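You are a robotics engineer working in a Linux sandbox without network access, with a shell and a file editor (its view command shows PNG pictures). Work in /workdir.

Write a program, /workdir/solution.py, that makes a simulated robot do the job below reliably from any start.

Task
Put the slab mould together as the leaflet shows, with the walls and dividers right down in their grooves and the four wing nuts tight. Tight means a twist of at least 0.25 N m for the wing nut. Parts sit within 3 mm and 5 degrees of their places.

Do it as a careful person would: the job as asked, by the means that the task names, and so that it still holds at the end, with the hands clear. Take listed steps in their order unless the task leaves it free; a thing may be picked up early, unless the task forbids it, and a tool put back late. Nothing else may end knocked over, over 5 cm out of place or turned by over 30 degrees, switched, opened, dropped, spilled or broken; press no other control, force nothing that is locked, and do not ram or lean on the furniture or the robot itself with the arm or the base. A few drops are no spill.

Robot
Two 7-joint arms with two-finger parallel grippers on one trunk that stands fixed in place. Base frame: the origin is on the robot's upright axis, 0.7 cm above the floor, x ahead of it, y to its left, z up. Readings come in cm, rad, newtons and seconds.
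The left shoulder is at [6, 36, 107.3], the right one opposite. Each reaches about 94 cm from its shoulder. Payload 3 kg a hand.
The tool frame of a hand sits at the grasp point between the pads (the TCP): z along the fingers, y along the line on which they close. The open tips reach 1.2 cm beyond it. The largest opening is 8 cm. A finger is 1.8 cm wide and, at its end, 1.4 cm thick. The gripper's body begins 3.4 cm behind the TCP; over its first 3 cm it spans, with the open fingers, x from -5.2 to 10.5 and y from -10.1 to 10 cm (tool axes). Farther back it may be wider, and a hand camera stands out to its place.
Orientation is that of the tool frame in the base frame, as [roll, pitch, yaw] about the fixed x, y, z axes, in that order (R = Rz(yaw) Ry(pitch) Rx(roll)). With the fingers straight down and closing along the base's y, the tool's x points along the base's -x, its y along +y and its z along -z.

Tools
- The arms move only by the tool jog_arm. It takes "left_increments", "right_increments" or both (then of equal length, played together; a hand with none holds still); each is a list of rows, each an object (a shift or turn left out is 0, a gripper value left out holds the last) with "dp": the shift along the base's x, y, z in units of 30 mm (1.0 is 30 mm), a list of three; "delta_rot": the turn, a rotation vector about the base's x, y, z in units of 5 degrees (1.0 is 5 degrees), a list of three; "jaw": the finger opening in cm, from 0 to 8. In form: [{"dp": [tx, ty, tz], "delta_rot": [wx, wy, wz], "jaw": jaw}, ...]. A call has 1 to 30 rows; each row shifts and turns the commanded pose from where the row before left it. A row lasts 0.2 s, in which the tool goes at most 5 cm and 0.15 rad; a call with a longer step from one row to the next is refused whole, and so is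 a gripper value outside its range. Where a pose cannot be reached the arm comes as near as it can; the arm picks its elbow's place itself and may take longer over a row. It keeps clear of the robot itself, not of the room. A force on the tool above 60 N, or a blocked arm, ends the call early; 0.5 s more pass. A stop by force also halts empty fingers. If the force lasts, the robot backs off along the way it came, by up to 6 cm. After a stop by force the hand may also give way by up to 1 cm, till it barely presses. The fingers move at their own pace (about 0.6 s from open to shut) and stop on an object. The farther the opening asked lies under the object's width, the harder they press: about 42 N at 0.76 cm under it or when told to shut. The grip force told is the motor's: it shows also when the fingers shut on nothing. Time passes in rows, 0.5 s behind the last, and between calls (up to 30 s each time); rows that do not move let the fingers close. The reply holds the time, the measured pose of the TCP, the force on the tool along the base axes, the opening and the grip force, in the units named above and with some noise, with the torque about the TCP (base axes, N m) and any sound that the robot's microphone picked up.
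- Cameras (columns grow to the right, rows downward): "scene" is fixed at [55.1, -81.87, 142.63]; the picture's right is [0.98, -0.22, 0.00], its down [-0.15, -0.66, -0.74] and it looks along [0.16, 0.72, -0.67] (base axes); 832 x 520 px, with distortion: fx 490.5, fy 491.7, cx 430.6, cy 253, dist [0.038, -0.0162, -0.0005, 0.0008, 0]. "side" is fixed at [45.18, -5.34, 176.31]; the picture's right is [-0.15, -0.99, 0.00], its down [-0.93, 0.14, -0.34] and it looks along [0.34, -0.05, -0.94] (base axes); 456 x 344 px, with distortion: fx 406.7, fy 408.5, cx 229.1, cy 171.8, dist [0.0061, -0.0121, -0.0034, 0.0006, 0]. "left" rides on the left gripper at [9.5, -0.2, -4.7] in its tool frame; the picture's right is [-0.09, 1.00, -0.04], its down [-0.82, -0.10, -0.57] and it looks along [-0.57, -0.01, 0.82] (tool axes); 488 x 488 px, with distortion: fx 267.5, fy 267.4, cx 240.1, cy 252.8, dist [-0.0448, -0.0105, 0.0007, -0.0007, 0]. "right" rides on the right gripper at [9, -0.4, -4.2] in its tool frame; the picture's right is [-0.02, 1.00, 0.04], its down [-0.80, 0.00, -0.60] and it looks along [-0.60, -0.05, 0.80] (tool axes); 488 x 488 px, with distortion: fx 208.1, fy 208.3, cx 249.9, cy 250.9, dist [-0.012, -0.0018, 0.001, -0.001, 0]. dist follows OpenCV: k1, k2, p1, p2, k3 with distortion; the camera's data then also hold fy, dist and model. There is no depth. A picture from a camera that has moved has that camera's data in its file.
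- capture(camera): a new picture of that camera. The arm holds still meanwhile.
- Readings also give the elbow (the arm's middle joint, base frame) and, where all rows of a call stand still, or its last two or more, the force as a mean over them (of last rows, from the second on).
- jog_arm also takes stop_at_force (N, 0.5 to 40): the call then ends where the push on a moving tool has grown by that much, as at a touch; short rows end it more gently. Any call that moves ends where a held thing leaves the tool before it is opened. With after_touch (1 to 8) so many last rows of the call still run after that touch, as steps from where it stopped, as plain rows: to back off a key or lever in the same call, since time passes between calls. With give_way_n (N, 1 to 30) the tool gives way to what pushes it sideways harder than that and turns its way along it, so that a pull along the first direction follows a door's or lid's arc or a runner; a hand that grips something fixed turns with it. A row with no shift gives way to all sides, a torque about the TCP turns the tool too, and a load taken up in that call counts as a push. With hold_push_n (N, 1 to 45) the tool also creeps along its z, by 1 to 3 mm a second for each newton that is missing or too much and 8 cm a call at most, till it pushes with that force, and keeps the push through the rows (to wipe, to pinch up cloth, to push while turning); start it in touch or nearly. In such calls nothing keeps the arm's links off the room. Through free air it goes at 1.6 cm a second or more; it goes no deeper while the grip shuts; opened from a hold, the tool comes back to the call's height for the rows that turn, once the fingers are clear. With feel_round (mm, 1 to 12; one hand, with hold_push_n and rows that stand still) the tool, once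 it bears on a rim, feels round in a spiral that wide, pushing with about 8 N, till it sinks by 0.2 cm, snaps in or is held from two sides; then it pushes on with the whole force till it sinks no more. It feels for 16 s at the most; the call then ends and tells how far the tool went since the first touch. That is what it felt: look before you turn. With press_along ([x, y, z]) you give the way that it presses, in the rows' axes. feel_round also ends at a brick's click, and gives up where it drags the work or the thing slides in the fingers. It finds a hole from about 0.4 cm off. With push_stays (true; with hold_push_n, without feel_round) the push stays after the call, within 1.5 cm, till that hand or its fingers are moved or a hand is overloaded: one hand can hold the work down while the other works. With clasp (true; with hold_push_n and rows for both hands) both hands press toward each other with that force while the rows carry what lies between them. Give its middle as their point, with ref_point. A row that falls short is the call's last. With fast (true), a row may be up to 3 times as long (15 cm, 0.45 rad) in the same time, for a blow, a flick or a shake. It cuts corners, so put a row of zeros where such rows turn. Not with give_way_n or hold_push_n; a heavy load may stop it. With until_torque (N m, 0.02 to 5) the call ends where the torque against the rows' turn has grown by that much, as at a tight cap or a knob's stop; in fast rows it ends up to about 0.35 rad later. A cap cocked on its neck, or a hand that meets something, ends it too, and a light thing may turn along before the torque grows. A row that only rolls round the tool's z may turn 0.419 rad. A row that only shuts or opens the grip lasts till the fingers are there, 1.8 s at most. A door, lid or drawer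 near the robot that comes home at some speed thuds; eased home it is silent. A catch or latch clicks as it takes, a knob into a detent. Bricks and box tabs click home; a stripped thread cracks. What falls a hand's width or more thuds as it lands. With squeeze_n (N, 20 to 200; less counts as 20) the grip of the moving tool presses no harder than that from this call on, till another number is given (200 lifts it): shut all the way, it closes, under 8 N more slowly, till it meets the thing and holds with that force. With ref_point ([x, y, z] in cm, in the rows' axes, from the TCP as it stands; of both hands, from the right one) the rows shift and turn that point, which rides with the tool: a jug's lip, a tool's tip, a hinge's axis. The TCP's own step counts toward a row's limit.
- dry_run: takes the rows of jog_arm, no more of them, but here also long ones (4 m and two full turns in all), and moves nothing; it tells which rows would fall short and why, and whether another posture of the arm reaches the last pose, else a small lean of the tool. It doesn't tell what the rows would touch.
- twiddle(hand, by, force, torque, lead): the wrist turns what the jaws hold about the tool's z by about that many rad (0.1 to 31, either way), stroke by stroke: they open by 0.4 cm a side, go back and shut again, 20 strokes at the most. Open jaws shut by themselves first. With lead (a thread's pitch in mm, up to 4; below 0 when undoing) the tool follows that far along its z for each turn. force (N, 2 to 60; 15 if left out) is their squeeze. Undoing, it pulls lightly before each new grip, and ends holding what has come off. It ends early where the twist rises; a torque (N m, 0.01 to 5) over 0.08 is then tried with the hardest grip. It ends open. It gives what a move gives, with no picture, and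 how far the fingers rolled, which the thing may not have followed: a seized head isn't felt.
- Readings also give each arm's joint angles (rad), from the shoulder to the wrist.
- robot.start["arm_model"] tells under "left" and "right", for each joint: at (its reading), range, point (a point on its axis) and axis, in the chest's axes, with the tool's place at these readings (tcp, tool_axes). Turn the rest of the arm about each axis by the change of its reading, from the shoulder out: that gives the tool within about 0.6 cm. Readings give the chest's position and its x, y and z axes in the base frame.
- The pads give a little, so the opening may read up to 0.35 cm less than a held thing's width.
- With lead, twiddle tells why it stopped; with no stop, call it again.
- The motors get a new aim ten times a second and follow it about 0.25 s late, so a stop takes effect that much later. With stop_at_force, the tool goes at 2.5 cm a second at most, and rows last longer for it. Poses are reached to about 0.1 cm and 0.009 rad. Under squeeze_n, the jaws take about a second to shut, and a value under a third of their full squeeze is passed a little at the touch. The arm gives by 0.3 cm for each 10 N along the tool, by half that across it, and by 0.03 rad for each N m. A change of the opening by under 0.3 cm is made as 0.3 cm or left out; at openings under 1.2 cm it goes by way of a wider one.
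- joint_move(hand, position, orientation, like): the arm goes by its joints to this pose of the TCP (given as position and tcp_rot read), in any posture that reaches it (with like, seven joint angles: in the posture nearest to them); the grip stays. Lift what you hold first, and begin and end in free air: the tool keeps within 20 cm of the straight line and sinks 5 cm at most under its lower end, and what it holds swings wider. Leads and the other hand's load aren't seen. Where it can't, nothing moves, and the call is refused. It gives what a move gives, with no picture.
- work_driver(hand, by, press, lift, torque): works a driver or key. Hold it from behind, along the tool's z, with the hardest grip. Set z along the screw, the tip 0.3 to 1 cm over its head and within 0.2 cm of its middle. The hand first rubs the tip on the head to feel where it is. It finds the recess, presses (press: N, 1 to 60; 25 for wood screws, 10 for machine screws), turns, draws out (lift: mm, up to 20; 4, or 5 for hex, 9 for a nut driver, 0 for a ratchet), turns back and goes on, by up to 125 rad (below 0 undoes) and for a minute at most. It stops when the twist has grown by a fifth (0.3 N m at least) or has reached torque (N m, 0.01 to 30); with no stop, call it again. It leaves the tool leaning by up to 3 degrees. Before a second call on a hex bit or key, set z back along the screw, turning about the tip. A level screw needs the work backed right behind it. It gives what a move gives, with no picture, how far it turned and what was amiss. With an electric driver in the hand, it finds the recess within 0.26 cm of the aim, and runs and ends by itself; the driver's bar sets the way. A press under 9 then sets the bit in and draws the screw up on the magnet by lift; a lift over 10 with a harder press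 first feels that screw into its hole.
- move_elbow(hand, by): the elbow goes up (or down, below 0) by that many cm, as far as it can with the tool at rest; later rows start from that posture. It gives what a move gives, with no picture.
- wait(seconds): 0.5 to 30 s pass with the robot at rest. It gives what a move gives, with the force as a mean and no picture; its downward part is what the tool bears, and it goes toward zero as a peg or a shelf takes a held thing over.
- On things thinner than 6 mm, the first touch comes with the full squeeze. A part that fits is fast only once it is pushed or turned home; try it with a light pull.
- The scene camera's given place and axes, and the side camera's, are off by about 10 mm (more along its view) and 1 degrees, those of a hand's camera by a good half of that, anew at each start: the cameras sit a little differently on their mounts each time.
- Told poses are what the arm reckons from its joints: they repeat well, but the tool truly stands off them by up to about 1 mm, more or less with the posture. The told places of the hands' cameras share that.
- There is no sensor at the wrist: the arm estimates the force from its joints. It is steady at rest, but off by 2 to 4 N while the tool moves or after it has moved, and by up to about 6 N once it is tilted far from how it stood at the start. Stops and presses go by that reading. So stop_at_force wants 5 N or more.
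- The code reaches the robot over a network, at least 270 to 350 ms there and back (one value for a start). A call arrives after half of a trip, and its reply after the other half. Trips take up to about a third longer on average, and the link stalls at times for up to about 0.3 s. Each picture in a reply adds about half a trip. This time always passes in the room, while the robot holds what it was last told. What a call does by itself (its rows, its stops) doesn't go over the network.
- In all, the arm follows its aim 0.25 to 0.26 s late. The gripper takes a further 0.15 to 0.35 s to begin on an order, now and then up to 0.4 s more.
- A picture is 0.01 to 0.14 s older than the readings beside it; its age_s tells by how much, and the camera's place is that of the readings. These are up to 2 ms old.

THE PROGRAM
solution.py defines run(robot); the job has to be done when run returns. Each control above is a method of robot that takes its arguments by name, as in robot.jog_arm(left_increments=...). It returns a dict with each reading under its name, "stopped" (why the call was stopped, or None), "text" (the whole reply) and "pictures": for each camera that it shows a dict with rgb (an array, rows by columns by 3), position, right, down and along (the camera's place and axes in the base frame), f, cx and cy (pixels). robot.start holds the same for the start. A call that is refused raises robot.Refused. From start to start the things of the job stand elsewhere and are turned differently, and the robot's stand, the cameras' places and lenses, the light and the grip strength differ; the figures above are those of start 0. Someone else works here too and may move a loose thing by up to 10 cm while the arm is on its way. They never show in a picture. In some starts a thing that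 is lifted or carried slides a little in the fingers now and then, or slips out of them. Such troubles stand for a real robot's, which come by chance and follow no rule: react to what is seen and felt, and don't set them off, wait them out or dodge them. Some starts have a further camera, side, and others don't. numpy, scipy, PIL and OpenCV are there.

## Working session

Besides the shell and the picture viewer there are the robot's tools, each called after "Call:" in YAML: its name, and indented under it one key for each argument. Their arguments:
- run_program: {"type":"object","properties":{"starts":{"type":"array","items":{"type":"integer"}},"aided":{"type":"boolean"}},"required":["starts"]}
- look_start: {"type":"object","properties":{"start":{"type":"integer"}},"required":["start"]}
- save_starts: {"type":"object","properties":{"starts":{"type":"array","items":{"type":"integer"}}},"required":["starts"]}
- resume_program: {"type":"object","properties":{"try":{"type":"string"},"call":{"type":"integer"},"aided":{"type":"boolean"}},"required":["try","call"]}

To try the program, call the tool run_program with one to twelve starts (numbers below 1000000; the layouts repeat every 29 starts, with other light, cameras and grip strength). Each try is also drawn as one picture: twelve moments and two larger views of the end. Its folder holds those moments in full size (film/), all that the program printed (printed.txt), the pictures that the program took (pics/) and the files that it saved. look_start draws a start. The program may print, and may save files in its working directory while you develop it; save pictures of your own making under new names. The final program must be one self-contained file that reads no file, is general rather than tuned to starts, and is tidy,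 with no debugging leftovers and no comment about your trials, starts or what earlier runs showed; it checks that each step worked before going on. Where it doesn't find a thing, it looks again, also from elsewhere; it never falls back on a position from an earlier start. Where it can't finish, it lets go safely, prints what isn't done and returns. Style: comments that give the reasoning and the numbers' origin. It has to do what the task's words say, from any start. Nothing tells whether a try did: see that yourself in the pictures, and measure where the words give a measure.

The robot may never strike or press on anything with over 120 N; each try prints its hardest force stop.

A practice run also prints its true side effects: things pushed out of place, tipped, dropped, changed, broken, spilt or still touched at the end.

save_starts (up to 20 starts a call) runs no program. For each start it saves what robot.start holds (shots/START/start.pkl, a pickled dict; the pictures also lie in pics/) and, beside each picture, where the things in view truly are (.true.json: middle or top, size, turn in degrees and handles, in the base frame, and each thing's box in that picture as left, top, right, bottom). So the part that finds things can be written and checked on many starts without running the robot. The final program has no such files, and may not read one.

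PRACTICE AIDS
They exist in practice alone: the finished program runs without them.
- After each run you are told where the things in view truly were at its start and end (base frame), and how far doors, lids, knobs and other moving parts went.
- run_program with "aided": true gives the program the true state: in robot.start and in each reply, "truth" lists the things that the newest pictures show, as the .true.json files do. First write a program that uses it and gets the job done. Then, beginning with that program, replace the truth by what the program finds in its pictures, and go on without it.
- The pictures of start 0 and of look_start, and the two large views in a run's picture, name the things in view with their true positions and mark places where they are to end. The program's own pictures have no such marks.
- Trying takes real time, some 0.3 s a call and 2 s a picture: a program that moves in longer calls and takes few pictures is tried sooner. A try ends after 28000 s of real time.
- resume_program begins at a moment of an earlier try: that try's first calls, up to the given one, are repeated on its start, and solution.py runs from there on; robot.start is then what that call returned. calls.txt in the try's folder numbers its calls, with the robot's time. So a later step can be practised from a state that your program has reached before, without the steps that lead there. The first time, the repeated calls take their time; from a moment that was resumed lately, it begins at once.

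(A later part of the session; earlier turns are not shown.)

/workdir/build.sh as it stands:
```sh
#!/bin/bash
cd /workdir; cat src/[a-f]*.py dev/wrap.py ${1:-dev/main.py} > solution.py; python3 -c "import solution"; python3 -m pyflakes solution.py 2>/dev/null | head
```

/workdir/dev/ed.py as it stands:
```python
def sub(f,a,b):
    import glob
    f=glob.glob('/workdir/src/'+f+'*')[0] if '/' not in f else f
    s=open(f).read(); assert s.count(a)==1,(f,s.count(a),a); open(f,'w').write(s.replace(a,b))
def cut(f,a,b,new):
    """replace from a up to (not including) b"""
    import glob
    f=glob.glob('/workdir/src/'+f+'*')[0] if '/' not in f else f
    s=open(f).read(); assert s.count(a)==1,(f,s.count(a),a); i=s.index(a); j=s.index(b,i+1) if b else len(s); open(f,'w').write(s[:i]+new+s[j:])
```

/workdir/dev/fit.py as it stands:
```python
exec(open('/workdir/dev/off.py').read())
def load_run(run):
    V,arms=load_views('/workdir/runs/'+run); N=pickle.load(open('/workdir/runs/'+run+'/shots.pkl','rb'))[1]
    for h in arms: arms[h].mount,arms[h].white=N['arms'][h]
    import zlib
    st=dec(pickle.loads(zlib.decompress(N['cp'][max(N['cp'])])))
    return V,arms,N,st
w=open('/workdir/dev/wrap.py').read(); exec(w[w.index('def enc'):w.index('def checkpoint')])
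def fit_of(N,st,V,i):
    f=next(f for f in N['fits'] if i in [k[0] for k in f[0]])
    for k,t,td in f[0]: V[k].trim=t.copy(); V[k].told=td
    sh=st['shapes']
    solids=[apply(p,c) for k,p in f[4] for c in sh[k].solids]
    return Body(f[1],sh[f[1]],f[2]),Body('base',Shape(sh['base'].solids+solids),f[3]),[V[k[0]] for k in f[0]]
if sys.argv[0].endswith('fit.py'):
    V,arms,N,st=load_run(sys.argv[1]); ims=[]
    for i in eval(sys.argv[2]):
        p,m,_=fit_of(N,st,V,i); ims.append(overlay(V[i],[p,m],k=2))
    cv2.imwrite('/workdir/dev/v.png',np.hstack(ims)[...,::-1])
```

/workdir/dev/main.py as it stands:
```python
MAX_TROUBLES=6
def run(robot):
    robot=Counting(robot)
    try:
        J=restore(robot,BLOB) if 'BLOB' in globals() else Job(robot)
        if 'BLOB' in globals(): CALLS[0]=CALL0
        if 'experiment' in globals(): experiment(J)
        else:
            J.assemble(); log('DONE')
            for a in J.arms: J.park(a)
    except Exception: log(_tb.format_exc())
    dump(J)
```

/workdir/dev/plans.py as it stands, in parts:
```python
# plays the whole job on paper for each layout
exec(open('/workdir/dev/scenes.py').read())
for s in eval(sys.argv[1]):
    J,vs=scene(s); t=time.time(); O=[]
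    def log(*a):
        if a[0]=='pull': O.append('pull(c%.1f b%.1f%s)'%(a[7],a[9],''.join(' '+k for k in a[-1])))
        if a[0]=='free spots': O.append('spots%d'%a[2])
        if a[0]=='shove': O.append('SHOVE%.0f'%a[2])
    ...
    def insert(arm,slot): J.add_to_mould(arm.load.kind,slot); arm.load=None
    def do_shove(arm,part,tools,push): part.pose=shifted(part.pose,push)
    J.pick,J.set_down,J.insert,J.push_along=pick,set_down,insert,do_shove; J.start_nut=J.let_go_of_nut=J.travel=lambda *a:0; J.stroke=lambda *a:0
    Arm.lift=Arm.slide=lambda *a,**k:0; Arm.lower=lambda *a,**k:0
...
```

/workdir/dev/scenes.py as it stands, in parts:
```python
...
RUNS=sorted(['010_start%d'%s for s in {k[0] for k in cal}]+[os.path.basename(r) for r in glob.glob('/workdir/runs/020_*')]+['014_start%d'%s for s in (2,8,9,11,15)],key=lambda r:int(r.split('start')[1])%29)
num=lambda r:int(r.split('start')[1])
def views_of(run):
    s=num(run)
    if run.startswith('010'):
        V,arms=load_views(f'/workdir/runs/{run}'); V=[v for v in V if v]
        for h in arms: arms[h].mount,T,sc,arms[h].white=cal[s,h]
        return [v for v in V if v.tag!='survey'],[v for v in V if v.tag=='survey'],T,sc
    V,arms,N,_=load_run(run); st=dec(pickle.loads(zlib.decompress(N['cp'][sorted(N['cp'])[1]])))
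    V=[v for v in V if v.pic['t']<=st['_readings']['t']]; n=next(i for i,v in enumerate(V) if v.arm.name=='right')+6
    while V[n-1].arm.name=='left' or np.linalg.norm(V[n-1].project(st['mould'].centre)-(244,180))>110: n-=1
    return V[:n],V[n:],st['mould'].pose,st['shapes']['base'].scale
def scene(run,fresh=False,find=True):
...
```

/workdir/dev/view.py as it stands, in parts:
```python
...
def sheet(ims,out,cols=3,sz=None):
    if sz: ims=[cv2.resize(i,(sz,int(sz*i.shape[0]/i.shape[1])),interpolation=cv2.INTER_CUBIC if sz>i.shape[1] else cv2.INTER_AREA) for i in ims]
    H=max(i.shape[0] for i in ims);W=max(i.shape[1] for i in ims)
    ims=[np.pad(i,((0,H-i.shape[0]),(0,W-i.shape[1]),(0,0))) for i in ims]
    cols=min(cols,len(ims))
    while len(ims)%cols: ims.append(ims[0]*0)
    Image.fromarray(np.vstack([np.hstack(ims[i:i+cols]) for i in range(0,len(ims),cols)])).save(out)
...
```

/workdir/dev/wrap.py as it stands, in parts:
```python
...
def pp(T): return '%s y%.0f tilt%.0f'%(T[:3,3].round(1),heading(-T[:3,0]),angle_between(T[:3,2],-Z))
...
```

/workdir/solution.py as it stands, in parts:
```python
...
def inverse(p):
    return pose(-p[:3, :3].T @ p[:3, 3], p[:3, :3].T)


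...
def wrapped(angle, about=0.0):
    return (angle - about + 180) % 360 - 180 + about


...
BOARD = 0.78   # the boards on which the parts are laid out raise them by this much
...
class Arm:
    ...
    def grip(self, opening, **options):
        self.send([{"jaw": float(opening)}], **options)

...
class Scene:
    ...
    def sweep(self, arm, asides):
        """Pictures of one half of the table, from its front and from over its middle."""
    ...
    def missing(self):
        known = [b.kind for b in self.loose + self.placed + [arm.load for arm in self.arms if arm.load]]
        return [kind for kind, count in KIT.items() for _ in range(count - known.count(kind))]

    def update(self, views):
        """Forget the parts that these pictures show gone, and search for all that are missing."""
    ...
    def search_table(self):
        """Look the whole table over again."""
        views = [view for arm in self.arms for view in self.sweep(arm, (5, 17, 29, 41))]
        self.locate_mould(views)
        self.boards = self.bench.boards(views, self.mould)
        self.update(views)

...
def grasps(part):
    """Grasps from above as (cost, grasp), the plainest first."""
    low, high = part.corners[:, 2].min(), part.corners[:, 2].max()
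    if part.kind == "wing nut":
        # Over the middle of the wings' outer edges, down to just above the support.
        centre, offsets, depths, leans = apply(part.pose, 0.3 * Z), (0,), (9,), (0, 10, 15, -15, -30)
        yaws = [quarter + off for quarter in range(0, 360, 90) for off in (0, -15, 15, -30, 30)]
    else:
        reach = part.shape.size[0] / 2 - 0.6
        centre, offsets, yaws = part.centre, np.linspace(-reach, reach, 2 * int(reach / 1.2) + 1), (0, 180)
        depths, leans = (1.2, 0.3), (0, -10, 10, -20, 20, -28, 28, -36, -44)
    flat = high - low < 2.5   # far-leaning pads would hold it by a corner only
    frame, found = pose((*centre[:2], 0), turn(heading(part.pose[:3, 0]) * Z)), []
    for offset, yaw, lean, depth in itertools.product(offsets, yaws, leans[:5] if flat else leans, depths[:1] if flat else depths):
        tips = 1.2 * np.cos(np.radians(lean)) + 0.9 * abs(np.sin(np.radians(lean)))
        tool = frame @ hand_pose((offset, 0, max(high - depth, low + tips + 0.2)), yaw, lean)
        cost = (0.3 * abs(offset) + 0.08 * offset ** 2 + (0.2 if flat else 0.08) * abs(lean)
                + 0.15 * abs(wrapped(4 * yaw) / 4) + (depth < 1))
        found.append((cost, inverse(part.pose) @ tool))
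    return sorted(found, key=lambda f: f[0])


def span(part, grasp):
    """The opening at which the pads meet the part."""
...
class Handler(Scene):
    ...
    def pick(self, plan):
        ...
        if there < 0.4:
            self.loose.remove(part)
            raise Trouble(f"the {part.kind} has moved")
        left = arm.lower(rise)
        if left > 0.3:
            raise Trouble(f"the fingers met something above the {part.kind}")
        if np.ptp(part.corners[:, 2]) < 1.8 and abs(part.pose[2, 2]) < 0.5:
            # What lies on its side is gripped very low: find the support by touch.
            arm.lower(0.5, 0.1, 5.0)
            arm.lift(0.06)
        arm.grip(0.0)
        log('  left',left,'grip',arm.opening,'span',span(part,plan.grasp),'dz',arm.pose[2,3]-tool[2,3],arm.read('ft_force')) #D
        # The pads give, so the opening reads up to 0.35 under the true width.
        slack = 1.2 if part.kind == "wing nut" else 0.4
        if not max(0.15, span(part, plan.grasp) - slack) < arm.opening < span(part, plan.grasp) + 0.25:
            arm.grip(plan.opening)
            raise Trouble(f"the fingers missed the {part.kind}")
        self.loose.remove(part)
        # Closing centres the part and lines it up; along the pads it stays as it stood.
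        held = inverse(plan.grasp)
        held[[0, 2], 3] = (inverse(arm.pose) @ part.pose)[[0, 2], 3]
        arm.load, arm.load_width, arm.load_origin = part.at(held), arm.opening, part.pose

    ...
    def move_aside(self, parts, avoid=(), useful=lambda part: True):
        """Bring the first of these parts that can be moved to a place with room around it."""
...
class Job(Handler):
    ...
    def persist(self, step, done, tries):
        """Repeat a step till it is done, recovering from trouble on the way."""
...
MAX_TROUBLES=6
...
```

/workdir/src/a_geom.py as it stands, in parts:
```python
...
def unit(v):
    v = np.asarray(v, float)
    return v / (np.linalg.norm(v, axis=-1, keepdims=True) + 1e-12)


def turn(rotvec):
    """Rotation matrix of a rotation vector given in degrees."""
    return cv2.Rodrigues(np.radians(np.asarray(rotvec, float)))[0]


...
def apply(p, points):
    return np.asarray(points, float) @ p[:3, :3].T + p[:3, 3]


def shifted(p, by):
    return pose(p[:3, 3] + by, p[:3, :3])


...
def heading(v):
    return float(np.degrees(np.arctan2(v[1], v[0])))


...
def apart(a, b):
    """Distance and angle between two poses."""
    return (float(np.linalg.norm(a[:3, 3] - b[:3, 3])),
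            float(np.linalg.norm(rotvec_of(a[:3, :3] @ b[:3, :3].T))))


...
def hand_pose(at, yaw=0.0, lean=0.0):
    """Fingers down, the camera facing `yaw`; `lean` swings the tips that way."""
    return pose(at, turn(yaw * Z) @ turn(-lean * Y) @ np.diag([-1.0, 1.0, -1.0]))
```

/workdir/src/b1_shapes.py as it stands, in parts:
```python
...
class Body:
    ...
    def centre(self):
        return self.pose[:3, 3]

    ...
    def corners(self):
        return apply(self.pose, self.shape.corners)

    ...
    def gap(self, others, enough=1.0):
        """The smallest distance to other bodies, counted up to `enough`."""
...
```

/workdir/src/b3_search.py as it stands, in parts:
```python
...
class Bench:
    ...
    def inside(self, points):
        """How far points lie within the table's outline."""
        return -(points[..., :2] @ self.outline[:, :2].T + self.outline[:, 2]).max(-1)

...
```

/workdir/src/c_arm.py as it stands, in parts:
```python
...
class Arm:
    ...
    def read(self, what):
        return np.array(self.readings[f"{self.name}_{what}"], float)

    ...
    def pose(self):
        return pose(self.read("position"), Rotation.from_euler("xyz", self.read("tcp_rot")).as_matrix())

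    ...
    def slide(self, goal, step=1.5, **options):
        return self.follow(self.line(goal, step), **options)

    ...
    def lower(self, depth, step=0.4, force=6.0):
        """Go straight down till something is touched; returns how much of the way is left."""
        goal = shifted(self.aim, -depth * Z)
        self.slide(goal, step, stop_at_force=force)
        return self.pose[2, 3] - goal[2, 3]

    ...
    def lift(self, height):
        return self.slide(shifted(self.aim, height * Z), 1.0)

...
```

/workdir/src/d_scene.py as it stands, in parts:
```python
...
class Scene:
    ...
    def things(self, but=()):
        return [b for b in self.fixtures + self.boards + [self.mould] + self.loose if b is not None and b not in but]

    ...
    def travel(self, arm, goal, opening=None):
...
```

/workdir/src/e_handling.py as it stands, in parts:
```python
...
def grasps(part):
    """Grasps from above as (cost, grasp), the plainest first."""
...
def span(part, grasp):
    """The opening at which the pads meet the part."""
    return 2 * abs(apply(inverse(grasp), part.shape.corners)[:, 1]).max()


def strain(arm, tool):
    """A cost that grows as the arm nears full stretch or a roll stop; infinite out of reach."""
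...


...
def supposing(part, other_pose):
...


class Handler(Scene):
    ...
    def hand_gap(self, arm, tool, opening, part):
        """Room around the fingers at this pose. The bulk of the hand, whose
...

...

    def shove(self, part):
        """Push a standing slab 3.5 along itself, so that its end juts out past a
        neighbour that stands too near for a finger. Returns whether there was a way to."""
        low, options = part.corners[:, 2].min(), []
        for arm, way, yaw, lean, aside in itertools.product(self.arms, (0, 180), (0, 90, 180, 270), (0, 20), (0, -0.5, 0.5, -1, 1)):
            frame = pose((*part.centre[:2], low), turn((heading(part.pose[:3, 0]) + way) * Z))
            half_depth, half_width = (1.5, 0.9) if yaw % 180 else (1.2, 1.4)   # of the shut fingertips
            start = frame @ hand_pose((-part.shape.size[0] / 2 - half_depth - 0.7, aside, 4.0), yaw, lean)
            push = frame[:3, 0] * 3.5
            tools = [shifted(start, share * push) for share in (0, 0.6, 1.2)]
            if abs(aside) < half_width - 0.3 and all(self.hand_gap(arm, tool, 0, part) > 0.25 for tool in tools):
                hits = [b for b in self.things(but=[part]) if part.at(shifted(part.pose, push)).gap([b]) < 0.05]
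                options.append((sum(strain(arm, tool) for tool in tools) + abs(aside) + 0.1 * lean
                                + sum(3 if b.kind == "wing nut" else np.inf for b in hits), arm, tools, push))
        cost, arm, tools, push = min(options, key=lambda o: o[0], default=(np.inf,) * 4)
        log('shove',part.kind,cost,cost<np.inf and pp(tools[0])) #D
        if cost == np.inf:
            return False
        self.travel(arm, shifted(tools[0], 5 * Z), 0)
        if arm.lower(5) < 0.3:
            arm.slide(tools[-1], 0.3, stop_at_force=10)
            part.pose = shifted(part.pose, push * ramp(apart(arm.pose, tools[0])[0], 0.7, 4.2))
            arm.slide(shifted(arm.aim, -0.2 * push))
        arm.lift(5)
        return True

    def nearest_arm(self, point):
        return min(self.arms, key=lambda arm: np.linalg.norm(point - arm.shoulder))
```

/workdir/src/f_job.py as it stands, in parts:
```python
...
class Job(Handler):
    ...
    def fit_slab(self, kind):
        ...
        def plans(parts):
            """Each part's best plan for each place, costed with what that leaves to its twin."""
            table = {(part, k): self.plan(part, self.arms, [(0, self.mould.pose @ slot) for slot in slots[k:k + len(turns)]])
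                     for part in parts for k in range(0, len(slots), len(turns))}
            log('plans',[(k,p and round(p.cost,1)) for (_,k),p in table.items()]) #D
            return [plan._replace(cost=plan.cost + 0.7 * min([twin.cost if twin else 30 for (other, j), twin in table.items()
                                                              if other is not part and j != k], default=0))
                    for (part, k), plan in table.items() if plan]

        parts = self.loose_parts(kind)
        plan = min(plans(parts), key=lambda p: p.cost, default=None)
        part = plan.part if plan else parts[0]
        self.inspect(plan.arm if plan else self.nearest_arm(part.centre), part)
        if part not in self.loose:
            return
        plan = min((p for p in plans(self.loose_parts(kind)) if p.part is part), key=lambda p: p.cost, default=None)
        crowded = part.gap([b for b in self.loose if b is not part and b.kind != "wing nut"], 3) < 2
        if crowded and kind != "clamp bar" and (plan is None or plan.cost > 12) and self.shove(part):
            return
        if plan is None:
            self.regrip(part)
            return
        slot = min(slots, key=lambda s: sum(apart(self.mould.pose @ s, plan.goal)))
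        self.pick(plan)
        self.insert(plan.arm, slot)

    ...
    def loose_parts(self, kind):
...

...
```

View /workdir/dev/v.png

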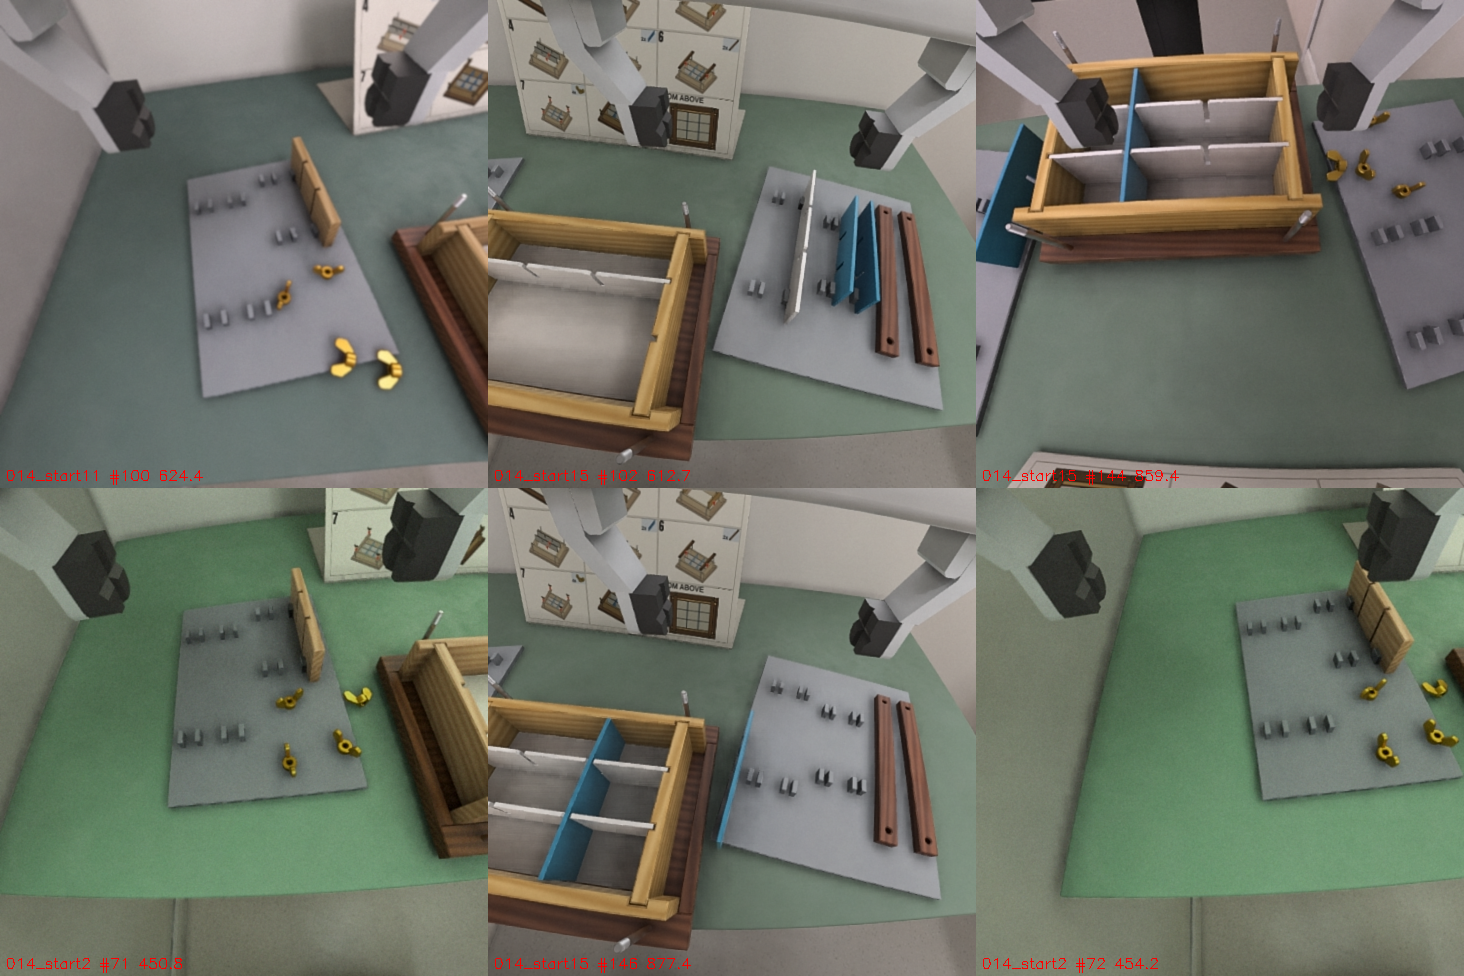

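```bash
cd /workdir && python3 - <<'EOF'
exec(open('dev/ed.py').read())
cut('e_','    def shove(','    def nearest_arm','''    def shove(self, part, cost_after):
        """Push a standing slab along itself, so that its end juts out past a neighbour that
        stands too near for a finger. `cost_after` is asked with the part pushed, and is
        infinite where that does not help. Returns whether there was a way to."""
        low, options = part.corners[:, 2].min(), []
        for way, distance in itertools.product((0, 180), (3.5, 6)):
            frame = pose((*part.centre[:2], low), turn((heading(part.pose[:3, 0]) + way) * Z))
            push = frame[:3, 0] * distance
            with supposing(part, shifted(part.pose, push)):
                cost = sum(3 if b.kind == "wing nut" else np.inf for b in self.things(but=[part]) if part.gap([b]) < 0.05)
                cost += cost_after() + distance if cost < np.inf and self.bench.inside(part.corners).min() > 0 else np.inf
            for arm, yaw, lean, aside in itertools.product(self.arms, (0, 90, 180, 270), (0, 20), (0, -0.5, 0.5, -1, 1)):
                half_depth, half_width = (1.5, 0.9) if yaw % 180 else (1.2, 1.4)   # of the shut fingertips
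                start = frame @ hand_pose((-part.shape.size[0] / 2 - half_depth - 0.7, aside, 4.0), yaw, lean)
                tools = [shifted(start, along * frame[:3, 0]) for along in np.linspace(0, distance + 0.7, 4)]
                if cost < np.inf and abs(aside) < half_width - 0.3 and all(self.hand_gap(arm, t, 0, part) > 0.25 for t in tools):
                    options.append((cost + max(strain(arm, t) for t in tools) + abs(aside) + 0.1 * lean, arm, tools))
        cost, arm, tools = min(options, key=lambda o: o[0], default=(np.inf, None, None))
        log('shove',part.kind,cost,cost<np.inf and (pp(tools[0]),(tools[-1]-tools[0])[:2,3])) #D
        if cost < np.inf:
            self.push_along(arm, part, tools[0], tools[-1])
        return cost < np.inf

    def push_along(self, arm, part, start, end):
        way = unit((end - start)[:3, 3])
        self.travel(arm, shifted(start, 5 * Z), 0)
        if arm.lower(5) < 0.3:
            arm.slide(end, 0.3, stop_at_force=10)
            part.pose = shifted(part.pose, max(0, apart(arm.pose, start)[0] - 0.7) * way)
            arm.slide(shifted(arm.aim, -0.7 * way))
        arm.lift(5)

''')
cut('f_','        plan = min((p for p in plans(self.loose_parts(kind)) if p.part is part)','        if plan is None:\n            self.regrip','''        plan = min((p for p in plans(self.loose_parts(kind)) if p.part is part), key=lambda p: p.cost, default=None)
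        if kind != "clamp bar" and part.gap([b for b in self.loose if b is not part and b.kind != "wing nut"], 4) < 3:
            now = cost_alone(part)
            if now > 12 and self.shove(part, lambda: cost_alone(part, now - 2)):
                return
''')
sub('f_','''        parts = self.loose_parts(kind)
        plan = min(plans''','''        def cost_alone(part, limit=np.inf):
            plan = self.plan(part, self.arms, [(0, self.mould.pose @ slot) for slot in slots])
            return plan.cost if plan and plan.cost < limit else np.inf

        parts = self.loose_parts(kind)
        plan = min(plans''')
s=open('dev/plans.py').read()
s=s.replace("for s in eval(sys.argv[1]):\n    J,vs=scene(s);","for run in [r for r in RUNS if num(r)%29 in eval(sys.argv[1])]:\n    s=num(run); J,_,vs=scene(run);")
s=s.replace("def do_shove(arm,part,tools,push): part.pose=shifted(part.pose,push)","def do_shove(arm,part,a,b): d=(b-a)[:3,3]; part.pose=shifted(part.pose,d-.7*unit(d)); O.append(str(d[:2].round()))")
s=s.replace("J.stroke=lambda *a:0","J.screw=lambda *a,**k:0")
open('dev/plans.py','w').write(s)
s=open('dev/scenes.py').read()
s=s.replace("N['cp'][sorted(N['cp'])[1]]","N['cp'][sorted(N['cp'])[3 if run=='014_start11' else 1]]")
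s=s.replace("    V=[v for v in V if v.pic['t']<=st['_readings']['t']]","    V=[v for v in V if (182.4 if run=='014_start11' else 0)<v.pic['t']<=st['_readings']['t']]")
open('dev/scenes.py','w').write(s)
EOF
grep -n CHECKPOINT runs/014_start11/log.txt | head -5; rm dev/scene014_start11.pkl
export OMP_NUM_THREADS=1; (timeout 570 python3 dev/plans.py 'range(0,29,2)' > /tmp/o0 2>&1 & timeout 570 python3 dev/plans.py 'set(range(1,29,2))-{19}' > /tmp/o1 2>&1; wait); cat /tmp/o0 /tmp/o1 | sort -n
```

```text
1:   0.0 CHECKPOINT 0 survey cpu 0
9:  88.7 CHECKPOINT 36 survey cpu 3
17: 182.4 CHECKPOINT 72 survey cpu 6
33: 314.7 CHECKPOINT 124 pull_base cpu 20
38: 389.1 CHECKPOINT 144 ('long wall',) cpu 23
0 pull(c3.1 b-1.7 clamp bar) spots14 cl:r3 >down(tip0 z1) pull(c0.6 b-1.7) lo:l5 lo:l3 sh:l5 sh:l3 wh:r8 wh:r4 bl:r3 bl:r2 cl:r3 cl:r2 wi:l2 wi:l2 wi:l4 spots60 TROUBLE found no way to move the wing nut 19s
1 pull(c0.4 b-1.1) lo:l3 lo:l2 sh:l5 sh:l4 wh:r3 wh:r2 bl:r5 bl:r2 cl:r7 cl:r2 wi:l2 spots60 wi:l9 >down(tip30 z1) wi:l2 spots60 wi:l2 >down(tip0 z1) wi:l2 spots60 wi:l4 >down(tip0 z1) wi:l22 >down(tip0 z9) wi:r2 11s
2 pull(c0.6 b-1.7) lo:l4 lo:l3 sh:l4 sh:l3 wh:r8 wh:r6 bl:r3 bl:r2 cl:r8 cl:r2 wi:l2 wi:l2 spots60 wi:l9 >down(tip90 z1) spots60 wi:l4 >down(tip0 z1) wi:l3 spots60 wi:l5 >down(tip25 z1) wi:l22 >down(tip0 z9) wi:r2 23s
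3 pull(c0.6 b-1.0) lo:l4 lo:l3 sh:l7 sh:l4 wh:r3 wh:r2 bl:r3 bl:r2 cl:r10 cl:r4 wi:l2 wi:l2 spots60 wi:l2 >down(tip90 z1) spots60 wi:l4 >down(tip25 z1) wi:l2 spots60 wi:l4 >down(tip25 z1) wi:l22 >down(tip0 z9) wi:r2 11s
4 pull(c1.1 b-0.6) lo:l3 lo:l2 sh:l7 sh:l4 wh:r4 wh:r3 SHOVE8 [-4.  0.] bl:r7 bl:r2 cl:r6 cl:r3 wi:l2 spots59 wi:l2 >down(tip90 z1) spots59 wi:l5 >down(tip25 z1) wi:l2 spots59 wi:l5 >down(tip30 z1) wi:l2 spots59 TROUBLE found no way to move the wing nut 67s
5 pull(c0.3 b-1.0) lo:l4 lo:l2 sh:l4 sh:l3 wh:r8 wh:r7 bl:r6 bl:r2 cl:r7 cl:r2 wi:l2 spots60 wi:l14 >down(tip30 z2) wi:l2 spots60 wi:l5 >down(tip25 z2) wi:l2 spots60 wi:l8 >down(tip25 z2) wi:l22 >down(tip0 z9) wi:r2 20s
6 pull(c0.5 b-1.3) lo:l4 lo:l2 sh:l4 sh:l3 wh:r6 wh:r4 bl:r3 bl:r2 cl:r4 cl:r3 wi:l2 spots60 wi:l2 >down(tip90 z1) spots60 wi:l5 >down(tip25 z1) wi:l2 spots60 wi:l13 >down(tip25 z1) wi:l2 spots60 wi:l10 >down(tip25 z1) wi:l22 >down(tip0 z9) wi:r2 11s
7 pull(c2.2 b-1.5 wing nut) spots60 TROUBLE found no way to move the wing nut 5s
8 pull(c0.3 b-1.6) lo:l3 lo:l2 sh:l3 sh:l2 wh:r4 wh:r3 bl:r6 bl:r2 cl:r3 cl:r2 wi:l2 wi:l4 spots60 wi:l2 >down(tip90 z1) spots60 wi:l12 >down(tip90 z1) spots60 wi:l9 >down(tip25 z1) wi:l2 spots60 wi:l10 >down(tip30 z1) wi:l2 13s
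9 pull(c0.4 b-1.7) lo:l4 lo:l2 SHOVEinf sh:l25 sh:l3 wh:r4 wh:r3 bl:r12 bl:r2 cl:r4 cl:r2 wi:l2 spots59 wi:l6 >down(tip90 z1) spots56 wi:l16 >down(tip90 z1) spots50 wi:l11 >down(tip90 z1) spots50 wi:l7 >down(tip25 z1) spots52 wi:l10 >down(tip30 z1) wi:l2 spots54 wi:l6 >down(tip25 z1) spots47 wi:l2 >down(tip0 z1) wi:l2 spots59 wi:l2 >down(tip0 z1) wi:l22 >down(tip0 z9) TROUBLE LOOP 64s
10 pull(c2.7 b-1.0) lo:l5 lo:l4 sh:l5 sh:l3 wh:r7 wh:r6 bl:r13 bl:r3 cl:r6 cl:r4 wi:l2 wi:l2 spots60 wi:l4 >down(tip25 z1) wi:l2 spots60 wi:l4 >down(tip25 z1) wi:l22 >down(tip0 z9) wi:r2 23s
11 pull(c0.5 b-1.5) lo:l3 lo:l2 sh:l3 sh:l2 wh:r6 wh:r5 bl:r3 bl:r2 cl:r38 cl:r2 wi:l2 wi:l2 spots60 wi:l5 >down(tip25 z1) wi:l2 spots60 TROUBLE found no way to move the wing nut 29s
12 pull(c0.3 b-1.5) lo:l3 lo:l2 SHOVE12 [4. 0.] sh:l12 sh:l2 wh:r4 wh:r3 bl:r3 bl:r2 cl:r3 cl:r2 wi:l2 wi:l8 spots60 wi:l9 >down(tip30 z1) wi:l2 spots60 wi:l2 >down(tip90 z1) spots60 wi:l6 >down(tip30 z1) wi:l22 >down(tip0 z9) wi:r2 70s
13 pull(c1.6 b-1.1) lo:l3 lo:l2 SHOVE23 [ 4. -0.] sh:l27 sh:l4 wh:r6 wh:r3 bl:r3 bl:r2 cl:r17 cl:r2 wi:l2 wi:l2 spots60 wi:l6 >down(tip90 z1) spots60 wi:l4 >down(tip90 z1) spots60 wi:l10 >down(tip30 z1) wi:l2 spots60 wi:l7 >down(tip25 z1) wi:l22 >down(tip0 z9) wi:r2 76s
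14 pull(c0.5 b-1.1) lo:l3 lo:l2 sh:l3 sh:l2 wh:r4 wh:r3 bl:r10 bl:r2 cl:r3 cl:r2 wi:l2 spots60 wi:l2 >down(tip90 z1) spots60 wi:l7 >down(tip25 z1) wi:l2 spots60 TROUBLE found no way to move the wing nut 21s
15 pull(c0.6 b-1.3) lo:l3 lo:l2 sh:l3 sh:l2 wh:r3 wh:r2 bl:r7 bl:r2 cl:r6 cl:r4 wi:l2 wi:l2 spots60 wi:l4 >down(tip90 z1) spots60 wi:l2 >down(tip0 z1) wi:l2 spots60 wi:l10 >down(tip30 z1) wi:l22 >down(tip0 z10) wi:r2 10s
16 pull(c0.5 b-1.5) lo:l4 lo:l2 sh:l4 sh:l3 wh:r3 wh:r2 bl:r10 bl:r2 cl:r3 cl:r2 wi:l2 wi:l4 spots60 wi:l12 >down(tip90 z1) spots60 wi:l6 >down(tip90 z1) spots60 wi:l5 >down(tip25 z1) wi:l2 spots60 wi:l4 >down(tip25 z1) wi:l22 >down(tip0 z9) wi:r2 19s
17 pull(c0.3 b-1.1) lo:l3 lo:l2 sh:l4 sh:l4 wh:r3 wh:r2 bl:r3 bl:r2 cl:r11 cl:r2 wi:l2 spots60 wi:l5 >down(tip25 z1) wi:l2 spots60 wi:l5 >down(tip25 z1) wi:l2 spots60 TROUBLE found no way to move the wing nut 10s
18 pull(c0.4 b-1.5) lo:l3 lo:l3 sh:l3 sh:l2 wh:r11 wh:r12 bl:r3 bl:r2 cl:r5 cl:r4 wi:l2 wi:l5 spots60 wi:l5 >down(tip25 z1) wi:l2 spots60 wi:l12 >down(tip25 z1) wi:l22 >down(tip0 z9) wi:r2 34s
20 pull(c0.5 b-1.3) SHOVE14 [4. 0.] lo:l22 lo:l2 sh:l3 sh:l2 wh:r4 wh:r4 bl:r19 bl:r2 cl:r6 cl:r2 wi:l2 wi:l2 spots60 wi:l5 >down(tip25 z1) wi:l2 spots60 wi:l2 >down(tip90 z1) spots60 wi:l14 >down(tip25 z1) wi:l22 >down(tip0 z9) wi:r2 129s
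21 pull(c0.5 b-1.4) lo:l5 lo:l4 sh:l6 sh:l4 wh:r3 wh:r2 bl:r3 bl:r2 cl:r7 cl:r2 spots60 wi:l6 >down(tip25 z1) wi:l2 spots60 wi:l5 >down(tip25 z1) wi:l2 spots60 wi:l2 >down(tip90 z1) spots60 wi:l2 >down(tip0 z1) wi:l4 spots60 wi:l9 >down(tip25 z1) wi:r3 10s
22 pull(c0.4 b-1.0) lo:l3 lo:l2 sh:l5 sh:l3 wh:r4 wh:r3 bl:r3 bl:r2 cl:r7 cl:r2 wi:l2 wi:l12 wi:l2 spots60 wi:l2 >down(tip0 z1) wi:l22 >down(tip0 z9) wi:r2 8s
23 pull(c0.6 b-1.2) lo:l4 lo:l3 sh:l3 sh:l2 wh:r4 wh:r4 bl:r14 bl:r2 cl:r15 cl:r2 wi:l2 spots60 wi:l5 >down(tip25 z1) wi:l2 spots60 wi:l4 >down(tip90 z1) spots60 wi:l18 >down(tip90 z1) spots60 wi:l6 >down(tip25 z1) wi:l2 spots60 wi:l6 >down(tip25 z1) wi:l22 >down(tip0 z9) wi:r2 39s
24 pull(c1.7 b-0.5) lo:l3 lo:l2 sh:l3 sh:l2 wh:r3 wh:r2 bl:r3 bl:r2 cl:r9 cl:r5 wi:l2 wi:l2 wi:l4 spots60 wi:l12 >down(tip0 z1) wi:l22 >down(tip0 z10) wi:r2 10s
25 pull(c2.9 b-0.9) lo:l20 lo:l2 sh:l23 sh:l2 >down(tip0 z5) sh:r3 wh:r4 wh:r4 bl:r9 bl:r2 cl:r4 cl:r3 wi:l2 wi:l4 spots60 wi:l5 >down(tip25 z1) wi:l2 spots60 wi:l2 >down(tip90 z1) spots60 wi:l6 >down(tip25 z1) wi:l22 >down(tip0 z10) wi:r2 53s
26 pull(c0.5 b-1.5) lo:l3 lo:l2 sh:l3 sh:l2 wh:r6 wh:r5 bl:r3 bl:r2 cl:r3 cl:r2 wi:l2 spots60 wi:l2 >down(tip90 z1) spots60 wi:l2 >down(tip90 z1) spots60 wi:l2 >down(tip0 z1) wi:l2 spots60 wi:l14 >down(tip25 z1) wi:l4 spots60 wi:l4 >down(tip25 z1) wi:l22 >down(tip0 z10) wi:r2 17s
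27 pull(c5.5 b1.0) lo:l23 lo:l2 >down(tip0 z5) lo:r2 sh:l11 sh:l7 wh:r5 wh:r5 bl:r3 bl:r2 cl:r9 cl:r4 wi:l2 spots60 wi:l7 >down(tip25 z1) wi:l2 spots60 wi:l4 >down(tip90 z1) spots60 wi:l5 >down(tip90 z1) spots60 wi:l5 >down(tip25 z1) wi:l2 spots60 wi:l6 >down(tip25 z1) wi:l22 >down(tip0 z9) wi:r3 24s
28 pull(c0.4 b-1.5) lo:l4 lo:l3 sh:l3 sh:l2 wh:r19 wh:r3 bl:r3 bl:r2 cl:r7 cl:r2 wi:l2 wi:l2 wi:l2 spots60 wi:l12 >down(tip30 z1) wi:l22 >down(tip0 z9) wi:r2 30s
```

```bash
cd /workdir && cat >> dev/plans.py <<'EOF'
    if len(sys.argv)>3:
        im=np.full((420,420,3),255,'uint8'); c=J.mould.centre[:2]+(0,16)
        px=lambda P:np.int32((c-np.asarray(P)[...,:2])[...,::-1]*8+210)
        for b in J.things():
            if b.kind!='room':
                for so in b.shape.solids: cv2.polylines(im,[cv2.convexHull(px(apply(b.pose,so)))],1,(255,0,0) if b.kind=='wing nut' else (0,0,0))
        cv2.putText(im,str(s%29),(5,20),0,.7,(0,0,255),2); IMS=globals().get('IMS',[])+[im]; sheet(IMS,'/workdir/dev/v.png',3)
        for b in J.loose:
            if b.kind=='wing nut': print('   ',b.centre-J.bench.height*Z,b.pose[:3,2],'gap %.1f'%b.gap([J.mould],9),'best',sorted([round(float(J.hand_gap(J.arms[0],b.pose@g,span(b,g)+.4,b)),2) for c,g in grasps(b) if strain(J.arms[0],b.pose@g)<99])[-5:])
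EOF
OMP_NUM_THREADS=1 python3 dev/plans.py '(0,4,7,11,14,17)' nuts draw
```

```text
0 pull(c3.1 b-1.7 clamp bar) spots14 cl:r3 >down(tip0 z1) pull(c0.6 b-1.7) wi:l2 wi:l2 wi:l4 spots60 TROUBLE found no way to move the wing nut 6s
    [62.949  9.376  0.716] [0.376 0.927 0.   ] gap 2.1 best [-0.28, -0.21, -0.17, -0.08, -0.0]
4 pull(c1.1 b-0.6) wi:l2 spots59 wi:l2 >down(tip90 z1) spots59 wi:l5 >down(tip25 z1) wi:l2 spots59 wi:l5 >down(tip30 z1) wi:l2 spots59 TROUBLE found no way to move the wing nut 7s
    [64.989 33.563  0.428] [0.362 0.932 0.   ] gap 9.0 best [-0.21, -0.09, -0.03, -0.03, 0.06]
7 pull(c2.2 b-1.5 wing nut) spots60 TROUBLE found no way to move the wing nut 5s
    [61.155 20.749  1.49 ] [-0.557 -0.83   0.   ] gap 9.0 best [0.54, 0.54, 0.54, 0.54, 0.54]
    [62.047 14.122  0.675] [-0.53   0.848  0.   ] gap 4.5 best [-0.52, -0.46, -0.45, -0.4, -0.4]
    [67.237 17.607  1.626] [0. 0. 1.] gap 4.0 best [-0.36, -0.24, -0.08, 0.01, 0.01]
    [70.447 20.583  1.698] [0. 0. 1.] gap 6.6 best [-1.25, -1.25, -1.23, -1.22, -1.02]
11 pull(c0.5 b-1.5) wi:l2 wi:l2 spots60 wi:l5 >down(tip25 z1) wi:l2 spots60 TROUBLE found no way to move the wing nut 3s
    [61.608 21.618  0.722] [0.075 0.997 0.   ] gap 3.1 best [-0.39, -0.39, -0.39, -0.39, -0.39]
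14 pull(c0.5 b-1.1) wi:l2 spots60 wi:l2 >down(tip90 z1) spots60 wi:l7 >down(tip25 z1) wi:l2 spots60 TROUBLE found no way to move the wing nut 9s
    [69.424 22.661  0.695] [0.355 0.935 0.   ] gap 2.1 best [-0.31, -0.31, -0.31, -0.31, -0.12]
    [58.67  32.24   0.804] [0.929 0.369 0.   ] gap 9.0 best [-0.23, -0.21, -0.19, -0.1, -0.0]
17 pull(c0.3 b-1.1) wi:l2 spots60 wi:l5 >down(tip25 z1) wi:l2 spots60 wi:l5 >down(tip25 z1) wi:l2 spots60 TROUBLE found no way to move the wing nut 4s
    [55.559 25.48   0.751] [0.957 0.292 0.   ] gap 9.0 best [-0.42, -0.42, -0.39, -0.35, -0.24]
```

View /workdir/dev/v.png

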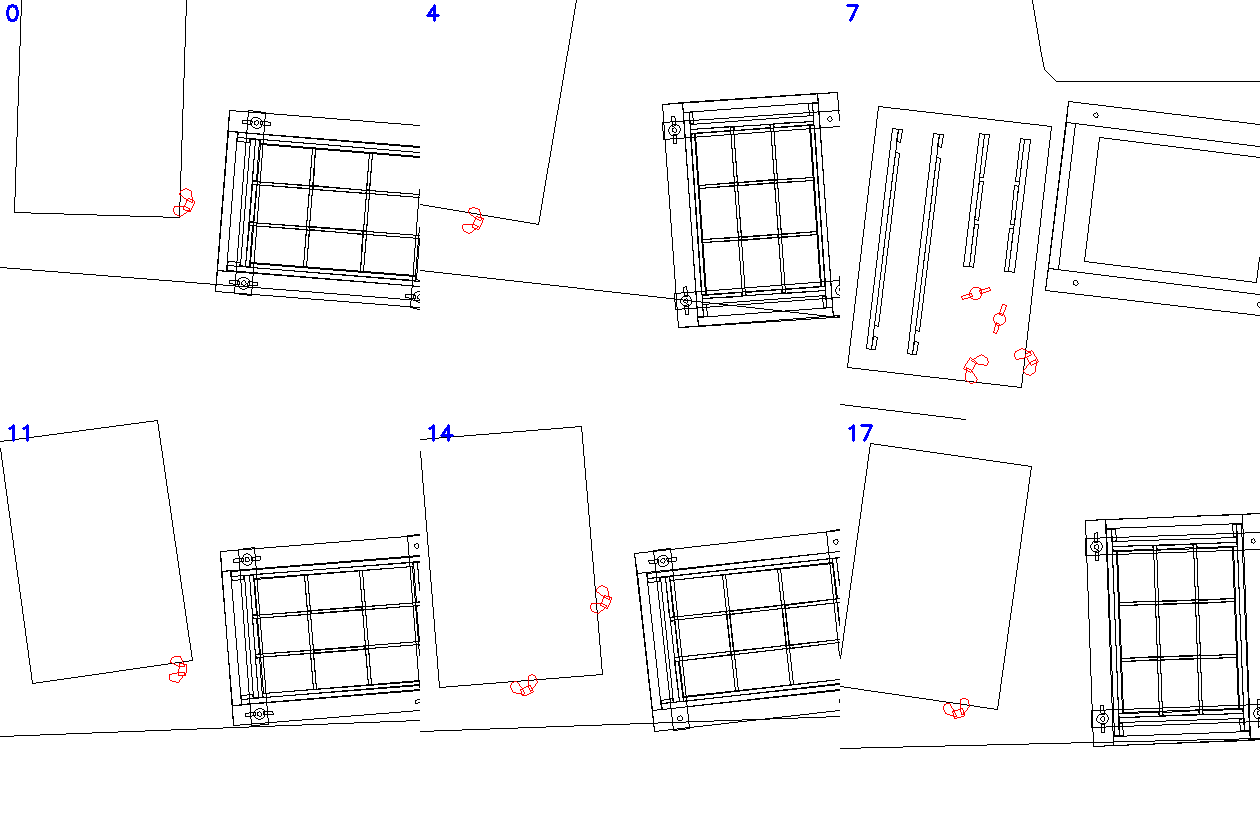

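```bash
cd /workdir && python3 - <<'EOF'
exec(open('dev/ed.py').read())
sub('e_','''        found.append((cost, inverse(part.pose) @ tool))
''','''        found.append((cost, inverse(part.pose) @ tool))
        if part.kind == "wing nut" and part.pose[2, 2] < 0.5 and lean == 0 and abs(wrapped(2 * yaw)) < 40:
            # At a board's edge the fingers stop on the board; they still get the top of the hub.
            found.append((cost + 6, inverse(part.pose) @ shifted(tool, BOARD * Z)))
''')
sub('e_','arm.lower(0.5, 0.1, 5.0)','arm.lower(0.5 + BOARD, 0.1, 5.0)')
cut('e_','''        slack = 1.2 if''','            arm.grip(plan.opening)','''        width = span(part, plan.grasp)
        if not (0.6 if part.kind == "wing nut" else max(0.15, width - 0.4)) < arm.opening < width + 0.25:
''')
EOF
cat > dev/x4.py <<'EOF'
def experiment(J):
    global MAX_TROUBLES; MAX_TROUBLES=3
    J.persist(J.survey, lambda: J.surveyed, 3); log('missing',J.missing())
    def lying():
        if 'wing nut' in J.missing(): J.search_table()
        return [b for b in J.loose if b.kind=='wing nut' and b.pose[2,2]<.9]
    def step(): J.move_aside(lying())
    J.persist(step,lambda: not lying(),6)
    J.update(J.sweep(J.arms[0],(22,34)))
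EOF
OMP_NUM_THREADS=1 python3 dev/plans.py '(0,4,7,11,14,17)' nuts; ./build.sh; cat dev/x4.py >> solution.py
```

```text
0 pull(c3.1 b-1.7 clamp bar) spots14 cl:r3 >down(tip0 z1) pull(c0.6 b-1.7) wi:l2 wi:l2 wi:l4 spots60 TROUBLE found no way to move the wing nut 6s
4 pull(c1.1 b-0.6) wi:l2 spots59 wi:l2 >down(tip90 z1) spots59 wi:l5 >down(tip25 z1) wi:l2 spots59 wi:l5 >down(tip30 z1) wi:l2 spots59 TROUBLE found no way to move the wing nut 7s
7 pull(c2.2 b-1.5 wing nut) spots60 wi:l13 >down(tip90 z1) pull(c0.5 b-1.5) wi:l2 spots57 wi:l2 >down(tip90 z1) spots51 wi:l2 >down(tip0 z1) wi:l2 spots60 wi:l10 >down(tip30 z1) wi:l2 spots60 wi:l9 >down(tip30 z1) wi:l22 >down(tip0 z10) wi:r2 10s
11 pull(c0.5 b-1.5) wi:l2 wi:l2 spots60 wi:l5 >down(tip25 z1) wi:l2 spots60 TROUBLE found no way to move the wing nut 3s
14 pull(c0.5 b-1.1) wi:l2 spots60 wi:l8 >down(tip90 z1) spots60 wi:l2 >down(tip90 z1) spots60 wi:l7 >down(tip25 z1) wi:l2 spots60 wi:l5 >down(tip25 z1) wi:l2 spots60 TROUBLE found no way to move the wing nut 12s
17 pull(c0.3 b-1.1) wi:l2 spots60 wi:l5 >down(tip25 z1) wi:l2 spots60 wi:l8 >down(tip90 z2) spots60 wi:l5 >down(tip25 z1) wi:l2 spots60 wi:l5 >down(tip25 z2) wi:l22 >down(tip0 z9) wi:r2 5s
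```

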